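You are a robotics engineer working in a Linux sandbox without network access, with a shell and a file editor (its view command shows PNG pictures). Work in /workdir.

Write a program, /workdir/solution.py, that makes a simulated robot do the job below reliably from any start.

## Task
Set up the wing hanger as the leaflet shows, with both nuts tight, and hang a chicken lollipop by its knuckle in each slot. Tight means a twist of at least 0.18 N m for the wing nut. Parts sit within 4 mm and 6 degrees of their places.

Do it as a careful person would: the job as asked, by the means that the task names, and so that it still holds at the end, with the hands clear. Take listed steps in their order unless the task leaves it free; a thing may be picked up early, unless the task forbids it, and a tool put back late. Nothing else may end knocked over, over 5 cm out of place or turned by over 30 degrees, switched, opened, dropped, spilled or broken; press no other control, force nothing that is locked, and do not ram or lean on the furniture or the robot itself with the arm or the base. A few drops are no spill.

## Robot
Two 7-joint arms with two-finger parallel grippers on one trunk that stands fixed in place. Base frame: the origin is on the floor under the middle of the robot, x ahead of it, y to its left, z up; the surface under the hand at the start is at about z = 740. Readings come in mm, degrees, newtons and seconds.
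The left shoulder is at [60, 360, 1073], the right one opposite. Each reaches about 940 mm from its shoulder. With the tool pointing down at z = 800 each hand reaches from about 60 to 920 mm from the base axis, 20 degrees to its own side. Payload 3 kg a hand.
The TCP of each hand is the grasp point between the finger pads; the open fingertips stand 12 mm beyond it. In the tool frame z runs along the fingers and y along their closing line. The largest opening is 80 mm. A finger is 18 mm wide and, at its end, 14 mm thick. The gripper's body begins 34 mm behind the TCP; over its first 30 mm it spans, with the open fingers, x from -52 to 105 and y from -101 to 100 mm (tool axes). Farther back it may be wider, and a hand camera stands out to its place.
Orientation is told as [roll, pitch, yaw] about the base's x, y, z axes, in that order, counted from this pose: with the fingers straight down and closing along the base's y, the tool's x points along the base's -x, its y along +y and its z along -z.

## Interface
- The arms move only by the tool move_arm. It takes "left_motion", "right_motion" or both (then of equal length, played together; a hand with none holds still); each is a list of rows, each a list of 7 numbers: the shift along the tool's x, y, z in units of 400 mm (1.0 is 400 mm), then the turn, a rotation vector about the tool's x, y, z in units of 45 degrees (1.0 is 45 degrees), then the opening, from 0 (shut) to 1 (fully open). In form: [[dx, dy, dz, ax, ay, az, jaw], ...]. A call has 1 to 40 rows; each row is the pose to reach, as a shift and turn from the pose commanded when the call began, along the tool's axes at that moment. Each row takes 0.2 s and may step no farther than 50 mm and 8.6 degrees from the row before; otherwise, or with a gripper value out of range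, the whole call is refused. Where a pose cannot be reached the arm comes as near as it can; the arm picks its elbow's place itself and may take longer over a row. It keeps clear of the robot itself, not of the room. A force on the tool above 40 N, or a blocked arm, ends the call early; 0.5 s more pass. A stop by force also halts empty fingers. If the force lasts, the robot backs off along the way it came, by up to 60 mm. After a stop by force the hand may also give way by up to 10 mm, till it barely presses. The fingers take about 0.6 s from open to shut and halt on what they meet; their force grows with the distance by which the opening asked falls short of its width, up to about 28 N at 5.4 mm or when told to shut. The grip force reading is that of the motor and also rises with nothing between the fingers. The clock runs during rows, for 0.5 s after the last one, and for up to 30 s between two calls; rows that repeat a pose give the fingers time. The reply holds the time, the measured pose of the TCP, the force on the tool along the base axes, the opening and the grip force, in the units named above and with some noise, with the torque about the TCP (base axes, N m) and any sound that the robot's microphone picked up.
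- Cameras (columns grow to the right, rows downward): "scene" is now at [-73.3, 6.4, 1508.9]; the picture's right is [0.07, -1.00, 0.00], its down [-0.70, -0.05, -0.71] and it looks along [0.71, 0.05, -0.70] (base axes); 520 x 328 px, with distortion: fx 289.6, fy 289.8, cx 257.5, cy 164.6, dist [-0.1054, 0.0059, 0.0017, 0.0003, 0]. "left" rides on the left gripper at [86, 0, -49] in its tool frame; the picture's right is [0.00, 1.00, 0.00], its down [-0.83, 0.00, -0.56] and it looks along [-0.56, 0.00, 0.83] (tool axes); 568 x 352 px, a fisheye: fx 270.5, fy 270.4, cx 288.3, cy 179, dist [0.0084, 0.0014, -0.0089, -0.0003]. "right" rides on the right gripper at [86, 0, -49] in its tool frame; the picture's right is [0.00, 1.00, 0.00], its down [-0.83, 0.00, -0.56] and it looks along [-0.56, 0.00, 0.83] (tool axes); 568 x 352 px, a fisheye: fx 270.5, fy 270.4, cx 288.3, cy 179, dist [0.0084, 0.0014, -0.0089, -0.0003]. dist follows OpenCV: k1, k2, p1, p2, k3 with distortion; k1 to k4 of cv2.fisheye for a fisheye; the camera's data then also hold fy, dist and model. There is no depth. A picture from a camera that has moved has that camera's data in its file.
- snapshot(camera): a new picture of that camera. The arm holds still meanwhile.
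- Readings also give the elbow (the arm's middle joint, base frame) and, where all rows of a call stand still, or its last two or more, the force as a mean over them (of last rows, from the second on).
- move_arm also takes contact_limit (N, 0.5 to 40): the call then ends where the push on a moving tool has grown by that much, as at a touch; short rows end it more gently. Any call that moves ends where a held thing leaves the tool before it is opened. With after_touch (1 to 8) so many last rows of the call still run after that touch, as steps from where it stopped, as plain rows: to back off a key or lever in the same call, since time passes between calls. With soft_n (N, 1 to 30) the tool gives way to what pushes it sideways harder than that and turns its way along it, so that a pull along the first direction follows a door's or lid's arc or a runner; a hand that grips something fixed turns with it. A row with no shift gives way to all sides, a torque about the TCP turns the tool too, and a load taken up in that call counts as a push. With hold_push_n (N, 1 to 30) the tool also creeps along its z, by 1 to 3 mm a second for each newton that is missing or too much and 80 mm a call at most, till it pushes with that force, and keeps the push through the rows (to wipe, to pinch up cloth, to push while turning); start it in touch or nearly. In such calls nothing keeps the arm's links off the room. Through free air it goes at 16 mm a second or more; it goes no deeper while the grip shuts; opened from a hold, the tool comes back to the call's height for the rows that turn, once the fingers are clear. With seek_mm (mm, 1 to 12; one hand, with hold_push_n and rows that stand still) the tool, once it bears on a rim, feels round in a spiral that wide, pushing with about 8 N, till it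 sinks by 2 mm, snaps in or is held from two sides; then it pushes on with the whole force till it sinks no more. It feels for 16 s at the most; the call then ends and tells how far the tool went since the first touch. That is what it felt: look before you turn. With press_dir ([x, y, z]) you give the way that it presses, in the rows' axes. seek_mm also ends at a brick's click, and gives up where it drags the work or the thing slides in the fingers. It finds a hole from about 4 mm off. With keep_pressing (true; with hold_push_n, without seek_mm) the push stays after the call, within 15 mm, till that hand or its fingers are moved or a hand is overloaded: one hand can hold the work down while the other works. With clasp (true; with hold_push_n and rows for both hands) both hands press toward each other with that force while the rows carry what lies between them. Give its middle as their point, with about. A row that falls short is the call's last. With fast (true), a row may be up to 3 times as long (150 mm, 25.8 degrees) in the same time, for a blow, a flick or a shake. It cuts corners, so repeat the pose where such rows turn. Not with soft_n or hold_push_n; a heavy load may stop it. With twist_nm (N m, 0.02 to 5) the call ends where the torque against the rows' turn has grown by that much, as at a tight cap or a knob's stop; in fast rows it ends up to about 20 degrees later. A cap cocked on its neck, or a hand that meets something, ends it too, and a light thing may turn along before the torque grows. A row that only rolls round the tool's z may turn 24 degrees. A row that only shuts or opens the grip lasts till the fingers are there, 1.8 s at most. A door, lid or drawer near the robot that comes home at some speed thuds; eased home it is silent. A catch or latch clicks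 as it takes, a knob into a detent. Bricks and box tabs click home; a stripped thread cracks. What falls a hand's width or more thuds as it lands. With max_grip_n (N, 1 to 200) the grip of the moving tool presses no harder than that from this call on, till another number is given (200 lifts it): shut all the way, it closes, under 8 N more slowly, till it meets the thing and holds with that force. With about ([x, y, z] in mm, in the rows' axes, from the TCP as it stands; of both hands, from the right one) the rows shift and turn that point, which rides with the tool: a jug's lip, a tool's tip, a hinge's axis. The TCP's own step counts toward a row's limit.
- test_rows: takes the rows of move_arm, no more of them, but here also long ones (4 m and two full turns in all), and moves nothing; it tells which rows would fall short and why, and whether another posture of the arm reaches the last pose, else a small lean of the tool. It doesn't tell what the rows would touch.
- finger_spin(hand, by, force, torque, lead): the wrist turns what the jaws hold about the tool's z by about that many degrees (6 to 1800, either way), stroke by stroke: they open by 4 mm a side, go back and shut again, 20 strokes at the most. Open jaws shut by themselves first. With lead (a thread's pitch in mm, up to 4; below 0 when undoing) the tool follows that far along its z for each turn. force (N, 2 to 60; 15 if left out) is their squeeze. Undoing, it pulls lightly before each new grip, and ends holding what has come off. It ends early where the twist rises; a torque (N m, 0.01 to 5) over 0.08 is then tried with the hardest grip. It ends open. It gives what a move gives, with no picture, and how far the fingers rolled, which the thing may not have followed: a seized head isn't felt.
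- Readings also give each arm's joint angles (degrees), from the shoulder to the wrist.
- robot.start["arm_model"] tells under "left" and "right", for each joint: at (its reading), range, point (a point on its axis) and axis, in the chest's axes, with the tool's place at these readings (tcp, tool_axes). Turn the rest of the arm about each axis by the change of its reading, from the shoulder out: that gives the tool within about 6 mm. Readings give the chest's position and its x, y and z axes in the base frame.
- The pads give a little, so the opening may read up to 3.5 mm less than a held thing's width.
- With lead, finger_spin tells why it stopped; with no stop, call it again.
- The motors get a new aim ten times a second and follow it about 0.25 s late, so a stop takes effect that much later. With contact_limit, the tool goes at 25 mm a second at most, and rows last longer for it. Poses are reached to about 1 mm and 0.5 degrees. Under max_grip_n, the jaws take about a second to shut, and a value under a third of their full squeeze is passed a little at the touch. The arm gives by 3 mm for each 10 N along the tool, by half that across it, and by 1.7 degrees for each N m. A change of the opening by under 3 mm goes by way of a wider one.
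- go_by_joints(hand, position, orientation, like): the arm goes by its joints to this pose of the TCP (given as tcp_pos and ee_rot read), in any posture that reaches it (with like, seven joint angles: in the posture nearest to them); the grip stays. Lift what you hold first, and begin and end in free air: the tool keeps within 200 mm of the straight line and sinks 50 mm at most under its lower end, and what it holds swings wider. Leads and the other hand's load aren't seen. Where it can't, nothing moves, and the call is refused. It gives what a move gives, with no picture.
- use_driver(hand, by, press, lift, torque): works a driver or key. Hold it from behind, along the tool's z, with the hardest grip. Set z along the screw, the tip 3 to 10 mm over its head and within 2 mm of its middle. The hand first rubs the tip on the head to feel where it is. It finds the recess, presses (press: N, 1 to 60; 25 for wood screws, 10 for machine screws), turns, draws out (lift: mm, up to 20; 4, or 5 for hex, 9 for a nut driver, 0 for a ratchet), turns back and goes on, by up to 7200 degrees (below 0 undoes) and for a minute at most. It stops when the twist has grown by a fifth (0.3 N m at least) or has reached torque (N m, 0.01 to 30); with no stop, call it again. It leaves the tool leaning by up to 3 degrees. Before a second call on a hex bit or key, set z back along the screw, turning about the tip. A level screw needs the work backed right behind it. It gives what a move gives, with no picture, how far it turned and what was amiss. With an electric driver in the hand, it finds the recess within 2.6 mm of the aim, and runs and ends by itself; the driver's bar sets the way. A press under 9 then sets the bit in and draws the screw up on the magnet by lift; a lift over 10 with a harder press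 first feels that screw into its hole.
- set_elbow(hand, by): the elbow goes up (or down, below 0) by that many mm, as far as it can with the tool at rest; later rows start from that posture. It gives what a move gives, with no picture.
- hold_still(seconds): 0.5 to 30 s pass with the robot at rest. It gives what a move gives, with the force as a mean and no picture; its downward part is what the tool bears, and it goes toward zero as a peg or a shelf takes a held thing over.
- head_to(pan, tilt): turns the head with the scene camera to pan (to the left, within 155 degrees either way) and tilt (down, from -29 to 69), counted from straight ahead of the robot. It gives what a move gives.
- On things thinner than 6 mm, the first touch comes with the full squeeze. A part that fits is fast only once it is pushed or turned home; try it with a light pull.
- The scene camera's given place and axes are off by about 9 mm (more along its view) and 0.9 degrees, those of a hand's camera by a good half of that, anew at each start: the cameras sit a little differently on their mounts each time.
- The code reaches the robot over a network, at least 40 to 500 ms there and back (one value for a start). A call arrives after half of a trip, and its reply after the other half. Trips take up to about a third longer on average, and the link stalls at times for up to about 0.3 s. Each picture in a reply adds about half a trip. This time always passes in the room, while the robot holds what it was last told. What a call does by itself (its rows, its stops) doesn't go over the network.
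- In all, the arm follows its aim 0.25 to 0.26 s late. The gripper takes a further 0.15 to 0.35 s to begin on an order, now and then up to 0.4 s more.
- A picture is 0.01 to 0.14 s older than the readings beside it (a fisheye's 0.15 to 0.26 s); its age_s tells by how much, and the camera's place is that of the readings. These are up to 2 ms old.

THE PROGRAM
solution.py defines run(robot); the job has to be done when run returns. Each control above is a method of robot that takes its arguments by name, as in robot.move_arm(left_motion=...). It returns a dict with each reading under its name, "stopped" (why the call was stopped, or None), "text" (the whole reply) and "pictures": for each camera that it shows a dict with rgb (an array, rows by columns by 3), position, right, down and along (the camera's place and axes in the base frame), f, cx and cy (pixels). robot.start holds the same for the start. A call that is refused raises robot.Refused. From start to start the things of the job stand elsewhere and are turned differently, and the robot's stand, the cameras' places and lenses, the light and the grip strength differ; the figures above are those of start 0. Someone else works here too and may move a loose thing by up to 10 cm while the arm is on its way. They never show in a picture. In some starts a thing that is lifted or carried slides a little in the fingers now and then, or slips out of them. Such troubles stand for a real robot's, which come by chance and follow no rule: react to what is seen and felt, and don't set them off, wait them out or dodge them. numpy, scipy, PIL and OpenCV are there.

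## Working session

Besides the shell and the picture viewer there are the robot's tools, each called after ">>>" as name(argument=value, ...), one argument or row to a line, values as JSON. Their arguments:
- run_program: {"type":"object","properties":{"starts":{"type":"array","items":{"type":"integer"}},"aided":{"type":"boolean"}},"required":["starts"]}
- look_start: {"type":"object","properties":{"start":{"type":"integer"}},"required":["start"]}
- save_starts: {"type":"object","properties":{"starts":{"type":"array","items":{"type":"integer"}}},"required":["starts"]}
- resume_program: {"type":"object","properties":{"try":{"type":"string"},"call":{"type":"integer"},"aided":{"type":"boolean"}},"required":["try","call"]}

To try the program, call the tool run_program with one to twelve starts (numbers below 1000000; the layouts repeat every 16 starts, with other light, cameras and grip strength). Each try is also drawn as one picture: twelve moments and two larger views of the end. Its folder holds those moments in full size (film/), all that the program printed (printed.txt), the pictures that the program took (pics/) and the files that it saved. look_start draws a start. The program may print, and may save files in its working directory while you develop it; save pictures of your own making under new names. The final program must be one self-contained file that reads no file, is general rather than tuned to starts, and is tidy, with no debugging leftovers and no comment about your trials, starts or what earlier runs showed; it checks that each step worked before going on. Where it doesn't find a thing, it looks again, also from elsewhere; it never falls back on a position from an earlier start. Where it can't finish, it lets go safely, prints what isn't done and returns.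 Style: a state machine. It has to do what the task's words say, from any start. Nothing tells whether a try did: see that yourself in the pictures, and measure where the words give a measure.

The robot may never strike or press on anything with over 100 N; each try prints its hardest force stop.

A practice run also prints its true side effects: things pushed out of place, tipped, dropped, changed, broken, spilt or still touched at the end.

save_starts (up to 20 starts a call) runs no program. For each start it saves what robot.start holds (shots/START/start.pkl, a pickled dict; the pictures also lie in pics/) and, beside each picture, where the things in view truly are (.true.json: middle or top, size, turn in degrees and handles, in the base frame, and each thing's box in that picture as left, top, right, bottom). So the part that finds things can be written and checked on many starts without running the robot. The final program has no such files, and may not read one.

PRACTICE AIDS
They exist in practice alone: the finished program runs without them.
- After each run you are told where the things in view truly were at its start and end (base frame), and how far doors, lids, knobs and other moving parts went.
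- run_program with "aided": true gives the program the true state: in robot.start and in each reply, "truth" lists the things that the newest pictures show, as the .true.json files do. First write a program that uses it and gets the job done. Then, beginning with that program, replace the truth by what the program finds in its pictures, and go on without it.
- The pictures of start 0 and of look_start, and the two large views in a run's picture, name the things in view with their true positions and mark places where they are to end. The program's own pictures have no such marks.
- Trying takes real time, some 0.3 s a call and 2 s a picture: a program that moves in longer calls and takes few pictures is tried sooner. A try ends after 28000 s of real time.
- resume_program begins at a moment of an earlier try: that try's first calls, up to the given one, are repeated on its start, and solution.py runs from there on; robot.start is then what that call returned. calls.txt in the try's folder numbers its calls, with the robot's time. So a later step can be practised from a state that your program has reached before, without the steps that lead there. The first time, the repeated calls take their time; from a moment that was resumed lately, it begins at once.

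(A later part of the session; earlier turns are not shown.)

>>> run_program(
  starts=[128,129,130,131,134,135,137,138,139,140,141,142],
)

```text
start 128: the program ran to its end; ended at 1177 s after 701 calls; force stops 0; side effects: none; picture: runs/044_start128/film.png
truly, at the start (base frame, mm): hanger post middle [685.0, 275.0, 808.0], turned -90.0 degrees; hanger post middle [755.0, 275.0, 808.0], turned -90.0 degrees; slotted rail middle [580.0, 100.0, 761.0], turned -90.0 degrees; chicken lollipop middle [603.0, -252.0, 796.0], turned 78.0 degrees; chicken lollipop middle [629.0, -311.0, 792.0], turned 30.0 degrees; chicken lollipop middle [704.0, -250.0, 796.0], turned -90.0 degrees; chicken lollipop middle [735.0, -349.0, 782.0], turned -114.0 degrees; chicken lollipop middle [584.0, -121.0, 792.0], turned -141.0 degrees; chicken lollipop middle [637.0, -180.0, 796.0], turned -90.0 degrees; chicken lollipop middle [704.0, -180.0, 796.0], turned -90.0 degrees; chicken lollipop middle [775.0, -227.0, 796.0], turned -87.0 degrees; wing nut middle [542.0, 283.0, 760.0], turned -149.0 degrees; wing nut middle [615.0, 459.0, 747.0], turned 179.0 degrees; yellow prep board middle [670.0, 60.0, 755.0], turned -90.0 degrees; drip pan middle [730.0, 60.0, 766.0], turned -90.0 degrees; steel dish middle [670.0, -215.0, 756.0], turned -90.0 degrees
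truly, at the end (base frame, mm): hanger post middle [729.0, -64.0, 812.0], turned -93.0 degrees; hanger post middle [731.0, 186.0, 812.0], turned -92.0 degrees; slotted rail middle [730.0, 61.0, 865.0], turned -90.0 degrees; chicken lollipop middle [756.0, 39.0, 832.0], turned 92.0 degrees; chicken lollipop middle [703.0, -7.0, 832.0], turned 30.0 degrees; chicken lollipop middle [703.0, 84.0, 832.0], turned -90.0 degrees; chicken lollipop middle [703.0, 39.0, 832.0], turned -114.0 degrees; chicken lollipop middle [756.0, 129.0, 832.0], turned -141.0 degrees; chicken lollipop middle [756.0, 85.0, 832.0], turned -76.0 degrees; chicken lollipop middle [703.0, 130.0, 832.0], turned -120.0 degrees; chicken lollipop middle [756.0, -8.0, 832.0], turned -88.0 degrees; wing nut middle [729.0, -64.0, 868.0], turned -168.0 degrees; wing nut middle [731.0, 186.0, 868.0], turned -34.0 degrees
The hanger is set up and every slot holds a lollipop.

start 129: the program ran to its end; ended at 1107 s after 679 calls; force stops 0; side effects: none; picture: runs/044_start129/film.png
truly, at the start (base frame, mm): hanger post middle [535.0, 225.0, 808.0], turned -90.0 degrees; hanger post middle [605.0, 225.0, 808.0], turned -90.0 degrees; slotted rail middle [394.0, 15.0, 761.0], turned -97.0 degrees; chicken lollipop middle [465.0, -393.0, 782.0], turned -35.0 degrees; chicken lollipop middle [485.0, -317.0, 796.0], turned -55.0 degrees; chicken lollipop middle [553.0, -300.0, 796.0], turned -90.0 degrees; chicken lollipop middle [623.0, -319.0, 796.0], turned 67.0 degrees; chicken lollipop middle [438.0, -235.0, 796.0], turned -74.0 degrees; chicken lollipop middle [496.0, -210.0, 796.0], turned 170.0 degrees; chicken lollipop middle [548.0, -245.0, 796.0], turned -87.0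 degrees; chicken lollipop middle [569.0, -171.0, 792.0], turned -2.0 degrees; wing nut middle [361.0, 237.0, 760.0], turned -62.0 degrees; wing nut middle [381.0, 292.0, 760.0], turned -83.0 degrees; steel dish middle [520.0, -265.0, 756.0], turned -90.0 degrees; drip pan middle [580.0, 10.0, 766.0], turned -90.0 degrees; yellow prep board middle [520.0, 10.0, 755.0], turned -90.0 degrees
truly, at the end (base frame, mm): hanger post middle [580.0, -115.0, 812.0], turned -92.0 degrees; hanger post middle [580.0, 135.0, 812.0], turned -93.0 degrees; slotted rail middle [580.0, 11.0, 865.0], turned -90.0 degrees; chicken lollipop middle [554.0, -12.0, 832.0], turned -35.0 degrees; chicken lollipop middle [606.0, -57.0, 832.0], turned -55.0 degrees; chicken lollipop middle [554.0, 33.0, 832.0], turned -90.0 degrees; chicken lollipop middle [606.0, -11.0, 832.0], turned 68.0 degrees; chicken lollipop middle [606.0, 33.0, 832.0], turned -73.0 degrees; chicken lollipop middle [607.0, 79.0, 832.0], turned 155.0 degrees; chicken lollipop middle [553.0, 81.0, 832.0], turned -147.0 degrees; chicken lollipop middle [554.0, -59.0, 832.0], turned -92.0 degrees; wing nut middle [580.0, -115.0, 868.0], turned -67.0 degrees; wing nut middle [580.0, 135.0, 868.0], turned -46.0 degrees; steel dish middle [520.0, -265.0, 756.0], turned -90.0 degrees; yellow drumette middle [670.0, -499.0, 759.0], turned -2.0 degrees; brown drumette middle [670.0, -438.0, 758.0], turned -176.0 degrees
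The hanger is set up and every slot holds a lollipop.

start 130: the program ran to its end; ended at 1176 s after 757 calls; force stops 0; side effects: none; picture: runs/044_start130/film.png
truly, at the start (base frame, mm): hanger post middle [635.0, 175.0, 808.0], turned -90.0 degrees; hanger post middle [705.0, 175.0, 808.0], turned -90.0 degrees; slotted rail middle [522.0, -42.0, 761.0], turned 86.0 degrees; chicken lollipop middle [501.0, -444.0, 782.0], turned -100.0 degrees; chicken lollipop middle [605.0, -512.0, 754.0], turned -36.0 degrees; chicken lollipop middle [653.0, -350.0, 796.0], turned -90.0 degrees; chicken lollipop middle [902.0, -427.0, 754.0], turned -38.0 degrees; chicken lollipop middle [519.0, -280.0, 796.0], turned -90.0 degrees; chicken lollipop middle [586.0, -280.0, 796.0], turned -90.0 degrees; chicken lollipop middle [648.0, -222.0, 792.0], turned -172.0 degrees; chicken lollipop middle [706.0, -283.0, 796.0], turned 172.0 degrees; wing nut middle [514.0, 159.0, 760.0], turned -160.0 degrees; wing nut middle [461.0, 263.0, 760.0], turned 24.0 degrees; yellow prep board middle [620.0, -40.0, 755.0], turned -90.0 degrees; steel dish middle [620.0, -315.0, 756.0], turned -90.0 degrees; drip pan middle [680.0, -40.0, 766.0], turned -90.0 degrees
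truly, at the end (base frame, mm): hanger post middle [679.0, -165.0, 812.0], turned -93.0 degrees; hanger post middle [680.0, 85.0, 812.0], turned -94.0 degrees; slotted rail middle [680.0, -40.0, 865.0], turned 90.0 degrees; chicken lollipop middle [655.0, 30.0, 832.0], turned -101.0 degrees; chicken lollipop middle [654.0, -62.0, 832.0], turned -124.0 degrees; chicken lollipop middle [707.0, -17.0, 832.0], turned -90.0 degrees; chicken lollipop middle [654.0, -109.0, 832.0], turned -175.0 degrees; chicken lollipop middle [707.0, -63.0, 832.0], turned -90.0 degrees; chicken lollipop middle [707.0, 29.0, 832.0], turned -45.0 degrees; chicken lollipop middle [654.0, -16.0, 832.0], turned 159.0 degrees; chicken lollipop middle [707.0, -108.0, 832.0], turned 112.0 degrees; wing nut middle [679.0, -165.0, 868.0], turned -176.0 degrees; wing nut middle [680.0, 85.0, 868.0], turned -48.0 degrees; steel dish middle [620.0, -315.0, 756.0], turned -90.0 degrees
The hanger is set up and every slot holds a lollipop.

start 131: the program ran to its end; ended at 1627 s after 872 calls; force stops 0; side effects: wb wing1 was pushed out of place; picture: runs/044_start131/film.png
truly, at the start (base frame, mm): hanger post middle [685.0, 225.0, 808.0], turned -90.0 degrees; hanger post middle [755.0, 225.0, 808.0], turned -90.0 degrees; slotted rail middle [580.0, 50.0, 761.0], turned -90.0 degrees; chicken lollipop middle [574.0, -362.0, 792.0], turned -45.0 degrees; chicken lollipop middle [637.0, -300.0, 796.0], turned -90.0 degrees; chicken lollipop middle [715.0, -358.0, 792.0], turned -137.0 degrees; chicken lollipop middle [787.0, -360.0, 792.0], turned -78.0 degrees; chicken lollipop middle [570.0, -230.0, 796.0], turned -90.0 degrees; chicken lollipop middle [599.0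, -156.0, 792.0], turned 171.0 degrees; chicken lollipop middle [684.0, -220.0, 796.0], turned 149.0 degrees; chicken lollipop middle [760.0, -272.0, 796.0], turned 150.0 degrees; wing nut middle [536.0, 263.0, 760.0], turned 1.0 degrees; wing nut middle [494.0, 287.0, 750.0], turned -83.0 degrees; yellow prep board middle [670.0, 10.0, 755.0], turned -90.0 degrees; drip pan middle [730.0, 10.0, 766.0], turned -90.0 degrees; steel dish middle [670.0, -265.0, 756.0], turned -90.0 degrees
truly, at the end (base frame, mm): hanger post middle [729.0, -114.0, 812.0], turned -93.0 degrees; hanger post middle [728.0, 137.0, 812.0], turned -93.0 degrees; slotted rail middle [729.0, 12.0, 865.0], turned -90.0 degrees; chicken lollipop middle [703.0, -10.0, 832.0], turned -44.0 degrees; chicken lollipop middle [755.0, -56.0, 832.0], turned -90.0 degrees; chicken lollipop middle [703.0, -57.0, 832.0], turned -9.0 degrees; chicken lollipop middle [702.0, 34.0, 832.0], turned -76.0 degrees; chicken lollipop middle [755.0, 36.0, 832.0], turned -44.0 degrees; chicken lollipop middle [755.0, 82.0, 832.0], turned 141.0 degrees; chicken lollipop middle [701.0, 82.0, 832.0], turned 119.0 degrees; chicken lollipop middle [755.0, -10.0, 832.0], turned 150.0 degrees; wing nut middle [728.0, 137.0, 868.0], turned -44.0 degrees; wing nut middle [729.0, -114.0, 868.0], turned 8.0 degrees; steel dish middle [670.0, -264.0, 756.0], turned -90.0 degrees
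the right wing nut: the nut is not where it was seen
the right wing nut: the nut is not where it was seen
the lollipop in near slot 2: the lollipop slipped out
the lollipop in near slot 4: the right arm stopped: stopped in row 5 (right hand): the held thing left the tool; the commanded pose is now the measured one
the lollipop in near slot 4: the lollipop is not where it was seen
The hanger is set up and every slot holds a lollipop.

start 134: the program ran to its end; ended at 1821 s after 1080 calls; force stops 0; side effects: none; picture: runs/044_start134/film.png
truly, at the start (base frame, mm): hanger post middle [635.0, 175.0, 808.0], turned -90.0 degrees; hanger post middle [705.0, 175.0, 808.0], turned -90.0 degrees; slotted rail middle [530.0, 0.0, 761.0], turned -90.0 degrees; chicken lollipop middle [441.0, -334.0, 782.0], turned -8.0 degrees; chicken lollipop middle [580.0, -311.0, 796.0], turned 74.0 degrees; chicken lollipop middle [654.0, -350.0, 796.0], turned -90.0 degrees; chicken lollipop middle [721.0, -350.0, 796.0], turned -90.0 degrees; chicken lollipop middle [520.0, -280.0, 796.0], turned -90.0 degrees; chicken lollipop middle [573.0, -221.0, 792.0], turned 109.0 degrees; chicken lollipop middle [628.0, -212.0, 792.0], turned -80.0 degrees; chicken lollipop middle [721.0, -280.0, 796.0], turned -90.0 degrees; wing nut middle [471.0, 222.0, 760.0], turned -20.0 degrees; wing nut middle [469.0, 333.0, 760.0], turned -89.0 degrees; steel dish middle [620.0, -315.0, 756.0], turned -90.0 degrees; drip pan middle [680.0, -40.0, 766.0], turned -90.0 degrees; yellow prep board middle [620.0, -40.0, 755.0], turned -90.0 degrees
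truly, at the end (base frame, mm): hanger post middle [675.0, -164.0, 812.0], turned -93.0 degrees; hanger post middle [679.0, 87.0, 813.0], turned -93.0 degrees; slotted rail middle [678.0, -39.0, 865.0], turned -90.0 degrees; chicken lollipop middle [650.0, -16.0, 833.0], turned -8.0 degrees; chicken lollipop middle [704.0, -17.0, 832.0], turned 74.0 degrees; chicken lollipop middle [698.0, 62.0, 768.0], turned -61.0 degrees; chicken lollipop middle [703.0, -109.0, 832.0], turned -121.0 degrees; chicken lollipop middle [703.0, -62.0, 832.0], turned -91.0 degrees; chicken lollipop middle [709.0, 29.0, 832.0], turned 90.0 degrees; chicken lollipop middle [650.0, -61.0, 833.0], turned -111.0 degrees; chicken lollipop middle [652.0, 31.0, 833.0], turned -24.0 degrees; wing nut middle [679.0, 87.0, 868.0], turned -45.0 degrees; steel dish middle [620.0, -315.0, 756.0], turned -90.0 degrees
the rail: the left arm stopped: stopped in row 4 (left hand): the held thing left the tool; the commanded pose is now the measured one
the right wing nut: the fingers missed the nut
the lollipop in near slot 1: the bone does not go into the slot
the lollipop in near slot 1: the lollipop slipped out
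the lollipop in near slot 4: the lollipop is not where it was seen
the lollipop in near slot 4: no lollipop is to be found within reach
the lollipop in near slot 4: no lollipop is to be found within reach
the lollipop in near slot 4: the lollipop is not where it was seen
the lollipop in near slot 4: no lollipop is to be found within reach
Not done: the lollipop in near slot 4

start 135: the program ran to its end; ended at 1350 s after 702 calls; force stops 0; side effects: none; picture: runs/044_start135/film.png
truly, at the start (base frame, mm): hanger post middle [685.0, 225.0, 808.0], turned -90.0 degrees; hanger post middle [755.0, 225.0, 808.0], turned -90.0 degrees; slotted rail middle [580.0, 50.0, 761.0], turned -90.0 degrees; chicken lollipop middle [550.0, -304.0, 796.0], turned 95.0 degrees; chicken lollipop middle [636.0, -300.0, 796.0], turned -90.0 degrees; chicken lollipop middle [703.0, -300.0, 796.0], turned -90.0 degrees; chicken lollipop middle [760.0, -362.0, 792.0], turned -95.0 degrees; chicken lollipop middle [525.0, -171.0, 792.0], turned -44.0 degrees; chicken lollipop middle [636.0, -230.0, 796.0], turned -90.0 degrees; chicken lollipop middle [703.0, -230.0, 796.0], turned -90.0 degrees; chicken lollipop middle [758.0, -284.0, 796.0], turned -60.0 degrees; wing nut middle [615.0, 294.0, 760.0], turned -69.0 degrees; wing nut middle [545.0, 362.0, 760.0], turned 124.0 degrees; steel dish middle [670.0, -265.0, 756.0], turned -90.0 degrees; yellow prep board middle [670.0, 10.0, 755.0], turned -90.0 degrees; drip pan middle [730.0, 10.0, 766.0], turned -90.0 degrees
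truly, at the end (base frame, mm): hanger post middle [729.0, -116.0, 812.0], turned -93.0 degrees; hanger post middle [731.0, 134.0, 812.0], turned -94.0 degrees; slotted rail middle [730.0, 9.0, 865.0], turned -90.0 degrees; chicken lollipop middle [704.0, -61.0, 832.0], turned 99.0 degrees; chicken lollipop middle [704.0, 32.0, 832.0], turned -91.0 degrees; chicken lollipop middle [704.0, 77.0, 832.0], turned -90.0 degrees; chicken lollipop middle [704.0, -14.0, 832.0], turned -94.0 degrees; chicken lollipop middle [757.0, 77.0, 832.0], turned -29.0 degrees; chicken lollipop middle [757.0, 31.0, 832.0], turned -46.0 degrees; chicken lollipop middle [757.0, -60.0, 832.0], turned -121.0 degrees; chicken lollipop middle [757.0, -14.0, 832.0], turned -45.0 degrees; wing nut middle [730.0, -116.0, 868.0], turned 11.0 degrees; wing nut middle [731.0, 134.0, 868.0], turned 139.0 degrees; steel dish middle [670.0, -265.0, 756.0], turned -90.0 degrees
the right post: it does not go into its place
the right post: it does not go into its place
the lollipop in far slot 4: the lollipop slipped out
The hanger is set up and every slot holds a lollipop.

start 137: the program ran to its end; ended at 1161 s after 776 calls; force stops 0; side effects: none; picture: runs/044_start137/film.png
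truly, at the start (base frame, mm): hanger post middle [585.0, 225.0, 808.0], turned -90.0 degrees; hanger post middle [655.0, 225.0, 808.0], turned -90.0 degrees; slotted rail middle [447.0, 72.0, 761.0], turned -75.0 degrees; chicken lollipop middle [470.0, -300.0, 796.0], turned -90.0 degrees; chicken lollipop middle [527.0, -303.0, 796.0], turned 35.0 degrees; chicken lollipop middle [604.0, -300.0, 796.0], turned -90.0 degrees; chicken lollipop middle [662.0, -281.0, 796.0], turned 147.0 degrees; chicken lollipop middle [440.0, -170.0, 792.0], turned -23.0 degrees; chicken lollipop middle [522.0, -154.0, 792.0], turned -41.0 degrees; chicken lollipop middle [604.0, -230.0, 796.0], turned -90.0 degrees; chicken lollipop middle [729.0, -248.0, 792.0], turned -108.0 degrees; wing nut middle [395.0, 268.0, 750.0], turned -89.0 degrees; wing nut middle [470.0, 414.0, 747.0], turned 180.0 degrees; steel dish middle [570.0, -265.0, 756.0], turned -90.0 degrees; yellow prep board middle [570.0, 10.0, 755.0], turned -90.0 degrees; drip pan middle [630.0, 10.0, 766.0], turned -90.0 degrees
truly, at the end (base frame, mm): hanger post middle [631.0, -115.0, 812.0], turned -93.0 degrees; hanger post middle [630.0, 135.0, 812.0], turned -93.0 degrees; slotted rail middle [630.0, 9.0, 865.0], turned -90.0 degrees; chicken lollipop middle [603.0, 31.0, 832.0], turned -90.0 degrees; chicken lollipop middle [657.0, 31.0, 832.0], turned 43.0 degrees; chicken lollipop middle [656.0, -60.0, 832.0], turned -90.0 degrees; chicken lollipop middle [604.0, -60.0, 832.0], turned 130.0 degrees; chicken lollipop middle [604.0, 78.0, 832.0], turned -22.0 degrees; chicken lollipop middle [657.0, 77.0, 832.0], turned -56.0 degrees; chicken lollipop middle [656.0, -14.0, 832.0], turned -164.0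 degrees; chicken lollipop middle [604.0, -15.0, 832.0], turned -108.0 degrees; wing nut middle [631.0, -115.0, 868.0], turned -63.0 degrees; wing nut middle [630.0, 135.0, 868.0], turned -43.0 degrees; steel dish middle [570.0, -265.0, 756.0], turned -90.0 degrees
the rail: the left arm stopped: stopped in row 5 (left hand): the held thing left the tool; the commanded pose is now the measured one
the rail: the rail slipped out
the lollipop in far slot 2: the right arm stopped: stopped in row 3 (right hand): the held thing left the tool; the commanded pose is now the measured one
The hanger is set up and every slot holds a lollipop.

start 138: the program ran to its end; ended at 1096 s after 720 calls; force stops 0; side effects: none; picture: runs/044_start138/film.png
truly, at the start (base frame, mm): hanger post middle [535.0, 275.0, 808.0], turned -90.0 degrees; hanger post middle [605.0, 275.0, 808.0], turned -90.0 degrees; slotted rail middle [430.0, 100.0, 761.0], turned -90.0 degrees; chicken lollipop middle [412.0, -308.0, 792.0], turned 8.0 degrees; chicken lollipop middle [499.0, -310.0, 792.0], turned 12.0 degrees; chicken lollipop middle [588.0, -398.0, 754.0], turned 137.0 degrees; chicken lollipop middle [621.0, -250.0, 796.0], turned -90.0 degrees; chicken lollipop middle [420.0, -180.0, 796.0], turned -90.0 degrees; chicken lollipop middle [487.0, -180.0, 796.0], turned -90.0 degrees; chicken lollipop middle [559.0, -222.0, 796.0], turned 87.0 degrees; chicken lollipop middle [621.0, -180.0, 796.0], turned -90.0 degrees; wing nut middle [393.0, 307.0, 760.0], turned -79.0 degrees; wing nut middle [455.0, 339.0, 760.0], turned -159.0 degrees; steel dish middle [520.0, -215.0, 756.0], turned -90.0 degrees; yellow prep board middle [520.0, 60.0, 755.0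], turned -90.0 degrees; drip pan middle [580.0, 60.0, 766.0], turned -90.0 degrees
truly, at the end (base frame, mm): hanger post middle [579.0, -64.0, 812.0], turned -94.0 degrees; hanger post middle [580.0, 186.0, 812.0], turned -93.0 degrees; slotted rail middle [579.0, 60.0, 865.0], turned -90.0 degrees; chicken lollipop middle [553.0, 130.0, 832.0], turned 9.0 degrees; chicken lollipop middle [553.0, 83.0, 832.0], turned 13.0 degrees; chicken lollipop middle [553.0, -9.0, 832.0], turned 78.0 degrees; chicken lollipop middle [605.0, 37.0, 832.0], turned -120.0 degrees; chicken lollipop middle [605.0, 83.0, 832.0], turned -90.0 degrees; chicken lollipop middle [606.0, 128.0, 832.0], turned -90.0 degrees; chicken lollipop middle [605.0, -8.0, 832.0], turned 87.0 degrees; chicken lollipop middle [552.0, 37.0, 832.0], turned -30.0 degrees; wing nut middle [580.0, 186.0, 868.0], turned -41.0 degrees; wing nut middle [579.0, -64.0, 868.0], turned 115.0 degrees; steel dish middle [520.0, -215.0, 756.0], turned -90.0 degrees; yellow drumette middle [671.0, -449.0, 759.0], turned -2.0 degrees; brown drumette middle [671.0, -388.0, 758.0], turned -176.0 degrees
the left wing nut: the fingers missed the nut
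The hanger is set up and every slot holds a lollipop.

start 139: the program ran to its end; ended at 1076 s after 685 calls; force stops 0; side effects: none; picture: runs/044_start139/film.png
truly, at the start (base frame, mm): hanger post middle [685.0, 275.0, 808.0], turned -90.0 degrees; hanger post middle [755.0, 275.0, 808.0], turned -90.0 degrees; slotted rail middle [580.0, 100.0, 761.0], turned -90.0 degrees; chicken lollipop middle [581.0, -204.0, 796.0], turned 102.0 degrees; chicken lollipop middle [644.0, -266.0, 796.0], turned 112.0 degrees; chicken lollipop middle [704.0, -250.0, 796.0], turned -90.0 degrees; chicken lollipop middle [788.0, -267.0, 796.0], turned -37.0 degrees; chicken lollipop middle [526.0, -100.0, 792.0], turned 6.0 degrees; chicken lollipop middle [637.0, -180.0, 796.0], turned -90.0 degrees; chicken lollipop middle [687.0, -171.0, 796.0], turned 0.0 degrees; chicken lollipop middle [790.0, -169.0, 796.0], turned 144.0 degrees; wing nut middle [535.0, 275.0, 760.0], turned 136.0 degrees; wing nut middle [547.0, 380.0, 760.0], turned 85.0 degrees; steel dish middle [670.0, -215.0, 756.0], turned -90.0 degrees; yellow prep board middle [670.0, 60.0, 755.0], turned -90.0 degrees; drip pan middle [730.0, 60.0, 766.0], turned -90.0 degrees
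truly, at the end (base frame, mm): hanger post middle [729.0, -65.0, 812.0], turned -94.0 degrees; hanger post middle [731.0, 185.0, 812.0], turned -93.0 degrees; slotted rail middle [730.0, 60.0, 865.0], turned -90.0 degrees; chicken lollipop middle [756.0, 37.0, 832.0], turned 104.0 degrees; chicken lollipop middle [703.0, 82.0, 832.0], turned 111.0 degrees; chicken lollipop middle [756.0, -9.0, 832.0], turned -76.0 degrees; chicken lollipop middle [702.0, -9.0, 832.0], turned -37.0 degrees; chicken lollipop middle [757.0, 128.0, 832.0], turned 6.0 degrees; chicken lollipop middle [757.0, 82.0, 832.0], turned -80.0 degrees; chicken lollipop middle [704.0, 129.0, 832.0], turned -26.0 degrees; chicken lollipop middle [703.0, 38.0, 832.0], turned -156.0 degrees; wing nut middle [729.0, -65.0, 868.0], turned -172.0 degrees; wing nut middle [731.0, 185.0, 868.0], turned -34.0 degrees
The hanger is set up and every slot holds a lollipop.

start 140: the program ran to its end; ended at 1220 s after 765 calls; force stops 0; side effects: none; picture: runs/044_start140/film.png
truly, at the start (base frame, mm): hanger post middle [535.0, 225.0, 808.0], turned -90.0 degrees; hanger post middle [605.0, 225.0, 808.0], turned -90.0 degrees; slotted rail middle [430.0, 50.0, 761.0], turned -90.0 degrees; chicken lollipop middle [428.0, -282.0, 796.0], turned 95.0 degrees; chicken lollipop middle [487.0, -300.0, 796.0], turned -90.0 degrees; chicken lollipop middle [554.0, -300.0, 796.0], turned -90.0 degrees; chicken lollipop middle [544.0, -427.0, 754.0], turned -158.0 degrees; chicken lollipop middle [397.0, -146.0, 792.0], turned -119.0 degrees; chicken lollipop middle [475.0, -149.0, 792.0], turned -49.0 degrees; chicken lollipop middle [541.0, -247.0, 796.0], turned -17.0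 degrees; chicken lollipop middle [633.0, -248.0, 796.0], turned -167.0 degrees; wing nut middle [388.0, 258.0, 760.0], turned -74.0 degrees; wing nut middle [350.0, 363.0, 750.0], turned 124.0 degrees; steel dish middle [520.0, -265.0, 756.0], turned -90.0 degrees; leaflet middle [812.0, 99.0, 873.0], turned -93.0 degrees; drip pan middle [580.0, 10.0, 766.0], turned -90.0 degrees
truly, at the end (base frame, mm): hanger post middle [580.0, -114.0, 812.0], turned -93.0 degrees; hanger post middle [581.0, 135.0, 812.0], turned -93.0 degrees; slotted rail middle [581.0, 11.0, 865.0], turned -90.0 degrees; chicken lollipop middle [555.0, 80.0, 832.0], turned 95.0 degrees; chicken lollipop middle [554.0, -13.0, 832.0], turned -91.0 degrees; chicken lollipop middle [607.0, -58.0, 832.0], turned -90.0 degrees; chicken lollipop middle [554.0, -58.0, 832.0], turned -12.0 degrees; chicken lollipop middle [606.0, -12.0, 832.0], turned -119.0 degrees; chicken lollipop middle [607.0, 79.0, 832.0], turned -64.0 degrees; chicken lollipop middle [607.0, 34.0, 832.0], turned 72.0 degrees; chicken lollipop middle [553.0, 34.0, 832.0], turned 178.0 degrees; wing nut middle [580.0, -114.0, 868.0], turned -67.0 degrees; wing nut middle [581.0, 135.0, 868.0], turned 130.0 degrees; steel dish middle [520.0, -265.0, 756.0], turned -90.0 degrees; yellow drumette middle [670.0, -499.0, 759.0], turned -2.0 degrees; brown drumette middle [670.0, -438.0, 758.0], turned -176.0 degrees
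the rail: the fingers missed the rail
The hanger is set up and every slot holds a lollipop.

start 141: the program ran to its end; ended at 1019 s after 693 calls; force stops 0; side effects: none; picture: runs/044_start141/film.png
truly, at the start (base frame, mm): hanger post middle [685.0, 175.0, 808.0], turned -90.0 degrees; hanger post middle [755.0, 175.0, 808.0], turned -90.0 degrees; slotted rail middle [580.0, 0.0, 761.0], turned -90.0 degrees; chicken lollipop middle [573.0, -370.0, 796.0], turned 146.0 degrees; chicken lollipop middle [573.0, -519.0, 754.0], turned -20.0 degrees; chicken lollipop middle [678.0, -410.0, 792.0], turned -55.0 degrees; chicken lollipop middle [778.0, -418.0, 792.0], turned -87.0 degrees; chicken lollipop middle [570.0, -280.0, 796.0], turned -90.0 degrees; chicken lollipop middle [636.0, -305.0, 796.0], turned -178.0 degrees; chicken lollipop middle [695.0, -344.0, 796.0], turned 106.0 degrees; chicken lollipop middle [788.0, -298.0, 796.0], turned -111.0 degrees; wing nut middle [559.0, 170.0, 760.0], turned -152.0 degrees; wing nut middle [619.0, 301.0, 760.0], turned 35.0 degrees; yellow prep board middle [670.0, -40.0, 755.0], turned -90.0 degrees; drip pan middle [730.0, -40.0, 766.0], turned -90.0 degrees
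truly, at the end (base frame, mm): hanger post middle [730.0, -164.0, 812.0], turned -93.0 degrees; hanger post middle [730.0, 85.0, 812.0], turned -93.0 degrees; slotted rail middle [730.0, -40.0, 865.0], turned -90.0 degrees; chicken lollipop middle [703.0, -17.0, 832.0], turned 147.0 degrees; chicken lollipop middle [703.0, -109.0, 832.0], turned -169.0 degrees; chicken lollipop middle [703.0, 29.0, 832.0], turned -54.0 degrees; chicken lollipop middle [704.0, -63.0, 832.0], turned -88.0 degrees; chicken lollipop middle [756.0, 28.0, 832.0], turned -60.0 degrees; chicken lollipop middle [756.0, -17.0, 832.0], turned -163.0 degrees; chicken lollipop middle [756.0, -63.0, 832.0], turned 91.0 degrees; chicken lollipop middle [756.0, -109.0, 832.0], turned -126.0 degrees; wing nut middle [730.0, -164.0, 868.0], turned -176.0 degrees; wing nut middle [730.0, 85.0, 868.0], turned -40.0 degrees; steel dish middle [670.0, -315.0, 756.0], turned -90.0 degrees
The hanger is set up and every slot holds a lollipop.

start 142: the program ran to its end; ended at 1231 s after 784 calls; force stops 0; side effects: none; picture: runs/044_start142/film.png
truly, at the start (base frame, mm): hanger post middle [635.0, 225.0, 808.0], turned -90.0 degrees; hanger post middle [705.0, 225.0, 808.0], turned -90.0 degrees; slotted rail middle [530.0, 50.0, 761.0], turned -90.0 degrees; chicken lollipop middle [503.0, -295.0, 796.0], turned 85.0 degrees; chicken lollipop middle [561.0, -367.0, 792.0], turned -112.0 degrees; chicken lollipop middle [667.0, -394.0, 782.0], turned -155.0 degrees; chicken lollipop middle [749.0, -358.0, 792.0], turned -34.0 degrees; chicken lollipop middle [512.0, -170.0, 792.0], turned -100.0 degrees; chicken lollipop middle [600.0, -272.0, 796.0], turned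 -178.0 degrees; chicken lollipop middle [654.0, -230.0, 796.0], turned -90.0 degrees; chicken lollipop middle [866.0, -235.0, 754.0], turned 93.0 degrees; wing nut middle [443.0, 223.0, 747.0], turned 89.0 degrees; wing nut middle [461.0, 373.0, 760.0], turned 110.0 degrees; steel dish middle [620.0, -265.0, 756.0], turned -90.0 degrees; yellow prep board middle [620.0, 10.0, 755.0], turned -90.0 degrees; drip pan middle [680.0, 10.0, 766.0], turned -90.0 degrees
truly, at the end (base frame, mm): hanger post middle [679.0, -114.0, 812.0], turned -93.0 degrees; hanger post middle [680.0, 136.0, 812.0], turned -93.0 degrees; slotted rail middle [680.0, 11.0, 865.0], turned -90.0 degrees; chicken lollipop middle [707.0, -11.0, 832.0], turned 86.0 degrees; chicken lollipop middle [654.0, 33.0, 832.0], turned -112.0 degrees; chicken lollipop middle [654.0, -11.0, 832.0], turned -155.0 degrees; chicken lollipop middle [654.0, 80.0, 832.0], turned -38.0 degrees; chicken lollipop middle [707.0, 79.0, 832.0], turned -104.0 degrees; chicken lollipop middle [707.0, 34.0, 832.0], turned -158.0 degrees; chicken lollipop middle [707.0, -59.0, 832.0], turned -135.0 degrees; chicken lollipop middle [653.0, -58.0, 832.0], turned 169.0 degrees; wing nut middle [680.0, 136.0, 868.0], turned 138.0 degrees; wing nut middle [679.0, -114.0, 868.0], turned 119.0 degrees; steel dish middle [620.0, -265.0, 756.0], turned -90.0 degrees
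the left wing nut: the nut slipped out
The hanger is set up and every slot holds a lollipop.
```

```bash
cd /workdir; ls; ls runs | tail -20; cmp solution.py dev/final_044.py && echo same; wc -l src/*.py; cat runs/044_start131/printed.txt; ls runs/044_start131 runs/044_start131/pics | head -120
```

```text
__pycache__
ba0.py
base.py
build.py
cam.py
dev
mont.py
pics
runs
shots
solution.py
src
start0
tab.py
tab2.py
v
043_start112
043_start114
043_start116
043_start117
043_start122
043_start124
043_start126
043_start127
044_start128
044_start129
044_start130
044_start131
044_start134
044_start135
044_start137
044_start138
044_start139
044_start140
044_start141
044_start142
same
  105 src/p1.py
  268 src/p2.py
  335 src/p3.py
  181 src/p4.py
  408 src/p5.py
  478 src/p6.py
 1775 total
the right wing nut: the nut is not where it was seen
the right wing nut: the nut is not where it was seen
the lollipop in near slot 2: the lollipop slipped out
the lollipop in near slot 4: the right arm stopped: stopped in row 5 (right hand): the held thing left the tool; the commanded pose is now the measured one
the lollipop in near slot 4: the lollipop is not where it was seen
The hanger is set up and every slot holds a lollipop.
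runs/044_start131:
calls.txt
film
film.png
pics
printed.txt
solution.py

runs/044_start131/pics:
000_left.json
000_left.png
000_right.json
000_right.png
000_scene.json
000_scene.png
010_scene.json
010_scene.png
015_right.json
015_right.png
018_right.json
018_right.png
021_right.json
021_right.png
025_right.json
025_right.png
028_right.json
028_right.png
030_right.json
030_right.png
036_right.json
036_right.png
047_left.json
047_left.png
049_left.json
049_left.png
053_left.json
053_left.png
057_left.json
057_left.png
059_left.json
059_left.png
062_left.json
062_left.png
068_left.json
068_left.png
077_left.json
077_left.png
079_left.json
079_left.png
082_left.json
082_left.png
084_left.json
084_left.png
087_left.json
087_left.png
090_left.json
090_left.png
099_right.json
099_right.png
101_right.json
101_right.png
104_right.json
104_right.png
106_right.json
106_right.png
108_right.json
108_right.png
111_right.json
111_right.png
113_right.json
113_right.png
116_right.json
116_right.png
123_left.json
123_left.png
126_left.json
126_left.png
128_left.json
128_left.png
140_left.json
140_left.png
153_left.json
153_left.png
155_left.json
155_left.png
157_left.json
157_left.png
160_left.json
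160_left.png
162_left.json
162_left.png
173_left.json
173_left.png
185_left.json
185_left.png
187_left.json
187_left.png
190_left.json
190_left.png
192_left.json
192_left.png
194_left.json
194_left.png
196_left.json
196_left.png
203_left.json
203_left.png
217_left.json
217_left.png
226_left.json
226_left.png
228_left.json
228_left.png
239_right.json
239_right.png
242_right.json
242_right.png
253_left.json
253_left.png
255_left.json
```

```bash
cd /workdir; cat src/p1.py src/p2.py
```

```text
"""Sets up the wing hanger and hangs a chicken lollipop in each of its slots.

The work is a state machine (class Job). Things are found by fitting the edges of simple models to the pictures
of the hand cameras, which are first calibrated on the drip pan. Lengths are in mm and angles in degrees.
The pose of a thing is a 4 x 4 matrix. The pose of a hand is [x, y, z, yaw, pitch, roll]; its yaw is not wrapped,
so that it also tells how far the wrist is wound.
"""
from copy import copy
from dataclasses import dataclass
from enum import Enum, auto
from itertools import combinations, product

import cv2
import numpy as np
from scipy.interpolate import CubicSpline
from scipy.spatial.distance import cdist
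from scipy.spatial.transform import Rotation

cv2.setNumThreads(1)


# ---------------------------------------------------------------------------------------------------- geometry

Z = np.array([0.0, 0.0, 1.0])
DOWN = np.diag([-1.0, 1.0, -1.0, 1.0])
norm, inverse = np.linalg.norm, np.linalg.inv


def unit(vector):
    return vector / (norm(vector, axis=-1, keepdims=True) + 1e-9)


def wrap(angle, period=360.0):
    return (angle + period / 2) % period - period / 2


def heading(yaw):
    return np.array([np.cos(np.radians(yaw)), np.sin(np.radians(yaw)), 0.0])


def bearing(vector):
    return np.degrees(np.arctan2(vector[1], vector[0]))


def apart(a, b):
    """The level distance between two points."""
    return norm(a[:2] - b[:2])


def grid(span, step):
    """Level shifts on a square grid of the given half width."""
    line = np.arange(-(span // step), span // step + 1) * step
    return np.stack(np.meshgrid(line, line, [0.0], indexing="ij"), -1).reshape(-1, 3)


def rigid(point=(0, 0, 0), yaw=0.0, pitch=0.0, roll=0.0):
    frame = np.eye(4)
    frame[:3, :3] = Rotation.from_euler("ZYX", [yaw, pitch, roll], degrees=True).as_matrix()
    frame[:3, 3] = point
    return frame


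def nudge(change):
    """The rigid motion of a shift and a rotation vector."""
    frame = np.eye(4)
    frame[:3, :3] = cv2.Rodrigues(np.radians(change[3:6]))[0]
    frame[:3, 3] = change[:3]
    return frame


def mapped(frame, points):
    return np.asarray(points) @ frame[:3, :3].T + frame[:3, 3]


def yaw_of(frame):
    return bearing(frame[:3, 0])


def tilt_of(frame):
    return np.degrees(np.arccos(np.clip(frame[2, 2], -1, 1)))


def at(point, yaw=0.0, pitch=0.0, roll=0.0):
    return np.array([*point, yaw, pitch, roll], float)


def moved(pose, shift):
    return pose + at(shift)


def up(pose, rise):
    return moved(pose, rise * Z)


def level(pose, z):
    return up(pose, z - pose[2])


def tool_frame(pose):
    return rigid(pose[:3], *pose[3:]) @ DOWN


def tool_pose(frame, near_yaw):
    yaw, pitch, roll = Rotation.from_matrix((frame @ DOWN)[:3, :3]).as_euler("ZYX", degrees=True)
    return at(frame[:3, 3], near_yaw + wrap(yaw - near_yaw), pitch, roll)
from p1 import *


# ---------------------------------------------------------------------------------------------------- pictures

GAMMA = 2.2
FAINT_EDGE = 0.15


def sample(image, pixels):
    flat = np.ascontiguousarray(pixels, np.float32).reshape(-1, 2)
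    padded = np.concatenate([flat, np.zeros((-len(flat) % 1024, 2), np.float32)]).reshape(-1, 1024, 2)
    found = cv2.remap(image, padded, None, cv2.INTER_LINEAR, borderMode=cv2.BORDER_REPLICATE)
    return found.reshape(-1, *image.shape[2:])[:len(flat)].reshape(*pixels.shape[:-1], *image.shape[2:])


def tone_of(rgb):
    """Brightness, redness and yellowness, scaled so that their noise is alike."""
    rgb = rgb.astype(np.float32)
    light = np.sqrt(cv2.GaussianBlur(rgb, (0, 0), 0.6).mean(2) + 4)
    log = np.log(cv2.GaussianBlur(rgb, (0, 0), 0.8) + 20)
    return np.dstack([light / 4, 2.5 * (log[..., 0] - log[..., 1]), 2.0 * (log[..., 1] - log[..., 2])])


class View:
    """One picture with its camera and, for a hand camera, the hand whose fingers hide a part of it."""

    def __init__(self, picture, mount=np.zeros(6), hand_pose=None, gap=0.0):
        self.rgb = np.asarray(picture["rgb"], np.uint8)
        self.size = np.array(self.rgb.shape[1::-1])
        self.focal = np.array([picture["f"], picture["fy"]])
        self.middle = np.array([picture["cx"], picture["cy"]])
        self.dist = np.array(picture["dist"], float)
        self.fisheye = picture["model"] == "fisheye"
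        self.tool = None if hand_pose is None else tool_frame(hand_pose)
        self.gap = gap
        left, _, right = np.linalg.svd(np.array([picture["right"], picture["down"], picture["along"]], float).T)
        self.told = rigid(picture["position"])
        self.told[:3, :3] = left @ right
        self.remount(mount)
        self.tone = tone_of(self.rgb)
        self.linear = (self.rgb.astype(np.float32) / 255) ** GAMMA
        self.flows = {}

    def remount(self, mount):
        """Corrects the camera's told place by how it really sits on its mount."""
        frame = self.told @ nudge(mount)
        self.eye, self.axes = frame[:3, 3], frame[:3, :3]

    def project(self, points):
        q, k = (points - self.eye) @ self.axes, self.dist
        if self.fisheye:
            r = np.hypot(q[..., 0], q[..., 1]) + 1e-9
            angle = np.minimum(np.arctan2(r, q[..., 2]), 1.4)
            s = angle * angle
            image = q[..., :2] * (angle * (1 + s * (k[0] + s * (k[1] + s * (k[2] + s * k[3])))) / r)[..., None]
        else:
            x, y = np.moveaxis(q[..., :2] / np.maximum(q[..., 2:], 1.0), -1, 0)
            s = np.minimum(x * x + y * y, 2.0)
            gain = 1 + s * (k[0] + s * (k[1] + s * k[4]))
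            image = np.stack([x * gain + 2 * k[2] * x * y + k[3] * (s + 2 * x * x),
                              y * gain + k[2] * (s + 2 * y * y) + 2 * k[3] * x * y], -1)
        return image * self.focal + self.middle

    def shows(self, points):
        """Which of the points lie in the picture and not behind a finger."""
        pixels = self.project(points)
        shown = ((pixels > 3) & (pixels < self.size - 4)).all(-1)
        if self.fisheye:
            shown &= norm(pixels - self.middle, axis=-1) < self.focal[0] - 3
        if self.tool is not None:
            eye, local = mapped(inverse(self.tool), self.eye), mapped(inverse(self.tool), points)
            for x in (10.0, 0.0, -10.0):
                part = (x - eye[0]) / np.minimum(local[..., 0] - eye[0], -1e-6)
                y = np.abs(eye[1] + part * (local[..., 1] - eye[1])) - self.gap / 2
                z = eye[2] + part * (local[..., 2] - eye[2])
                shown &= ~((part < 1) & (z < 13.5) & (y > -1) & (y < 15.5 + 1.1 * np.maximum(0, -z)))
        return shown

    def flow(self, blur):
        """The way that edges run at each pixel, as a doubled angle whose length is near 1 on a clear edge."""
        if blur not in self.flows:
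            dx = cv2.Sobel(self.tone, cv2.CV_32F, 1, 0, scale=0.25)
            dy = cv2.Sobel(self.tone, cv2.CV_32F, 0, 1, scale=0.25)
            xx, yy, xy = (dx * dx).sum(2), (dy * dy).sum(2), (dx * dy).sum(2)
            flow = np.dstack([xx - yy, 2 * xy]) / (xx + yy + FAINT_EDGE ** 2)[..., None]
            self.flows[blur] = cv2.GaussianBlur(flow, (0, 0), blur) if blur else flow
        return self.flows[blur]

    def trace(self, pixels, normals, signs, reach):
        """How far along each normal the nearest edge lies, and how clear it is."""
        def profile(image, offsets):
            line = pixels[:, None] + offsets[..., None] * normals[:, None]
            return sum(sample(image, line + side * (normals[:, None, ::-1] * [1, -1])) for side in (-1, 0, 1)) / 3

        steps = np.arange(-reach - 1.5, reach + 1.6, 0.5)
        tone = profile(self.tone, steps)
        change = tone[:, 4:] - tone[:, :-4]
        strength = np.where(signs[:, None] == 0, norm(change, axis=2), signs[:, None] * change[..., 0])
        steps, inner = steps[3:-3], strength[:, 1:-1]
        peaks = np.maximum(inner, 0) * ((inner >= strength[:, :-2]) & (inner > strength[:, 2:]))
        best = (peaks * np.exp(-(steps / reach) ** 2)).argmax(1)
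        clear = peaks[np.arange(len(best)), best] ** 2

        fine = np.arange(-2.5, 2.6, 0.5)
        light = profile(self.linear, steps[best, None] + fine)
        change = light[:, 2:] - light[:, :-2]
        rise = np.maximum(0, (change * change[:, 3:6].sum(1, keepdims=True)).sum(2))
        rise = np.maximum(0, rise - 0.4 * rise.max(1, keepdims=True)) + 1e-10
        return steps[best] + rise @ fine[1:-1] / rise.sum(1), clear / (clear + FAINT_EDGE ** 2)


# ---------------------------------------------------------------------------------------------------- edge models
# A shape is a list of parts. A part tells the points of its contour as seen from an eye, their tangents, and
# their signs: +1 where the picture gets brighter outward, -1 where it gets darker, 0 where that is not known.

class Edges:
    """Points on straight edges, each given with the normals of the two faces that meet there."""

    def __init__(self, rows):
        self.points, self.tangents, self.one, self.other, self.signs, self.creases = map(np.array, zip(*rows))

    def seen(self, eye):
        rays = unit(eye - self.points)
        one, other = (rays * self.one).sum(1) > 0.03, (rays * self.other).sum(1) > 0.03
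        keep = (one != other) | (one & other & self.creases)
        return self.points[keep], (self.tangents * np.where(one, 1, -1)[:, None])[keep], self.signs[keep]


class Cone:
    def __init__(self, r0, z0, r1, z1, count):
        part = np.tile((np.arange(count) + 0.5) / count, 2)
        self.r, self.z, self.slope = r0 + (r1 - r0) * part, z0 + (z1 - z0) * part, (r0 - r1) / (z1 - z0)
        self.side = np.repeat([1, -1], count)

    def seen(self, eye):
        cosine = (self.r - self.slope * (eye[2] - self.z)) / (norm(eye[:2]) + 1e-9)
        angle = np.arctan2(eye[1], eye[0]) + self.side * np.arccos(np.clip(cosine, -1, 1))
        outward = np.stack([np.cos(angle), np.sin(angle), 0 * angle], 1)
        points = outward * self.r[:, None] + self.z[:, None] * Z
        keep = np.abs(cosine) < 0.95
        return points[keep], unit(np.cross(eye - points, outward + self.slope * Z))[keep], np.zeros(keep.sum())


class Bulb:
    """A convex body of revolution, given by radii at heights."""

    def __init__(self, heights, radii, count):
        self.z = np.linspace(heights[0], heights[-1], 60)
        self.r = CubicSpline(heights, radii)(self.z)
        self.angle = np.arange(count) * 2 * np.pi / count

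    def seen(self, eye):
        ray = eye - self.z.mean() * Z
        across = unit(np.cross(ray, [0.3, 0.1, 1.0]))
        outward = np.outer(np.cos(self.angle), across) + np.outer(np.sin(self.angle), np.cross(unit(ray), across))
        normals = outward + unit(ray) * self.r.max() / norm(ray)
        i = (np.outer(norm(normals[:, :2], axis=1), self.r) + np.outer(normals[:, 2], self.z)).argmax(1)
        points = unit(normals * [1, 1, 0]) * self.r[i, None] + self.z[i, None] * Z
        return points, np.cross(unit(ray), outward), np.zeros(len(points))


class Placed:
    """A whole shape as a part of a larger one."""

    def __init__(self, shape, pose):
        self.shape, self.pose = shape, pose

    def seen(self, eye):
        eye = mapped(inverse(self.pose), eye)
        points, tangents, signs = map(np.concatenate, zip(*(part.seen(eye) for part in self.shape)))
        return mapped(self.pose, points), tangents @ self.pose[:3, :3].T, signs


def edge(a, b, one, other, step, sign, crease):
    count = max(1, round(norm(b - a) / step))
    return [(a + (b - a) * (i + 0.5) / count, unit(b - a), one, other, sign, crease) for i in range(count)]


def face(corners, z, step, sign=0):
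    """The edges of a top face whose corners run anticlockwise."""
    points = [np.array([x, y, z], float) for x, y in corners]
    return [row for a, b in zip(points, points[1:] + points[:1]) for row in edge(a, b, Z, Z, step, sign, True)]


def prism(corners, low, high, step, sign=0, crease=False):
    """The edges of an upright prism; with crease also those between two faces that are both in view."""
    points = [np.array([x, y, 0], float) for x, y in corners]
    sides = list(zip(points, points[1:] + points[:1]))
    walls = [unit(np.cross(b - a, Z)) for a, b in sides]
    rows = []
    for i, (a, b) in enumerate(sides):
        rows += edge(a + high * Z, b + high * Z, Z, walls[i], step, sign, crease)
        rows += edge(a + high * Z, a + low * Z, walls[i], walls[i - 1], step, sign, crease)
        rows += edge(a + low * Z, b + low * Z, walls[i], -Z, step, sign, crease)
    return rows


def rectangle(dx, dy, y=0.0):
    return [(-dx / 2, y - dy / 2), (dx / 2, y - dy / 2), (dx / 2, y + dy / 2), (-dx / 2, y + dy / 2)]


def circle(radius, count, y=0.0):
    return [(radius * np.cos(a), y + radius * np.sin(a)) for a in np.arange(count) * 2 * np.pi / count]


# ---------------------------------------------------------------------------------------------------- fitting

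def contour(shape, view, pose):
    """The points of the shape's contour that the view shows, with their pixels, normals and signs."""
    points, tangents, signs = Placed(shape, pose).seen(view.eye)
    keep = view.shows(points)
    points, pixels = points[keep], view.project(points[keep])
    along = unit(view.project(points + 0.2 * tangents[keep]) - pixels)
    return points, pixels, along[:, ::-1] * [-1, 1], signs[keep]


def likeness(shape, views, pose, shifts=np.zeros((1, 3)), blur=0):
    """How well the edges in the views follow the shape (1 at best), for the pose moved by each of the shifts."""
    total, count = np.zeros(len(shifts)), 10
    for view in views:
        points, _, normals, _ = contour(shape, view, pose)
        if len(points):
            wanted = np.stack([normals[:, 0] ** 2 - normals[:, 1] ** 2, 2 * normals[:, 0] * normals[:, 1]], 1)
            found = sample(view.flow(blur), view.project(points + shifts[:, None]))
            total += found.reshape(len(shifts), -1) @ wanted.ravel()
            count += len(points)
    return total / count


def fit(shape, views, pose, spread, reaches=(5, 4, 3, 2, 2, 1.5), pivot=None):
    """Moves the pose till the shape's edges lie on those of the views; gives the pose and the change made.

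    spread tells how far each of three shifts and three turns about the pivot is likely to be off. Six more
    numbers do the same for the mount of the camera, which is then fitted too.
    """
    pivot = rigid(pose[:3, 3]) if pivot is None else pivot
    change, free = np.zeros(len(spread)), np.flatnonzero(spread)
    prior = np.diag(1 / np.array(spread, float)[free] ** 2)

    def motion(change):
        if len(change) > 6:
            for view in views:
                view.remount(change[6:])
        return pivot @ nudge(change) @ inverse(pivot)

    def misses(change, marks):
        move = motion(change)
        return np.concatenate([((view.project(mapped(move, points)) - targets) * normals).sum(1)
                               for view, points, targets, normals in marks])

    for reach in reaches:
        move, marks, clarity = motion(change), [], []
        for view in views:
            points, pixels, normals, signs = contour(shape, view, move @ pose)
            if len(points):
                offsets, clear = view.trace(pixels, normals, signs, reach)
                marks.append((view, mapped(inverse(move), points), pixels + offsets[:, None] * normals, normals))
                clarity += list(clear)
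        if not marks:
            break
        miss, step = misses(change, marks), np.zeros(len(free))
        slopes = np.array([misses(change + 0.01 * np.eye(len(change))[i], marks) - miss for i in free]) / 0.01
        for scale in np.maximum(reach / np.array([1, 2, 3, 3, 4]), 0.5):
            weighted = slopes * clarity / (1 + ((miss + step @ slopes) / scale) ** 2) ** 2
            step = -np.linalg.solve(weighted @ slopes.T + prior, weighted @ miss + prior @ change[free])
        change[free] += step
    return motion(change) @ pose, change
```

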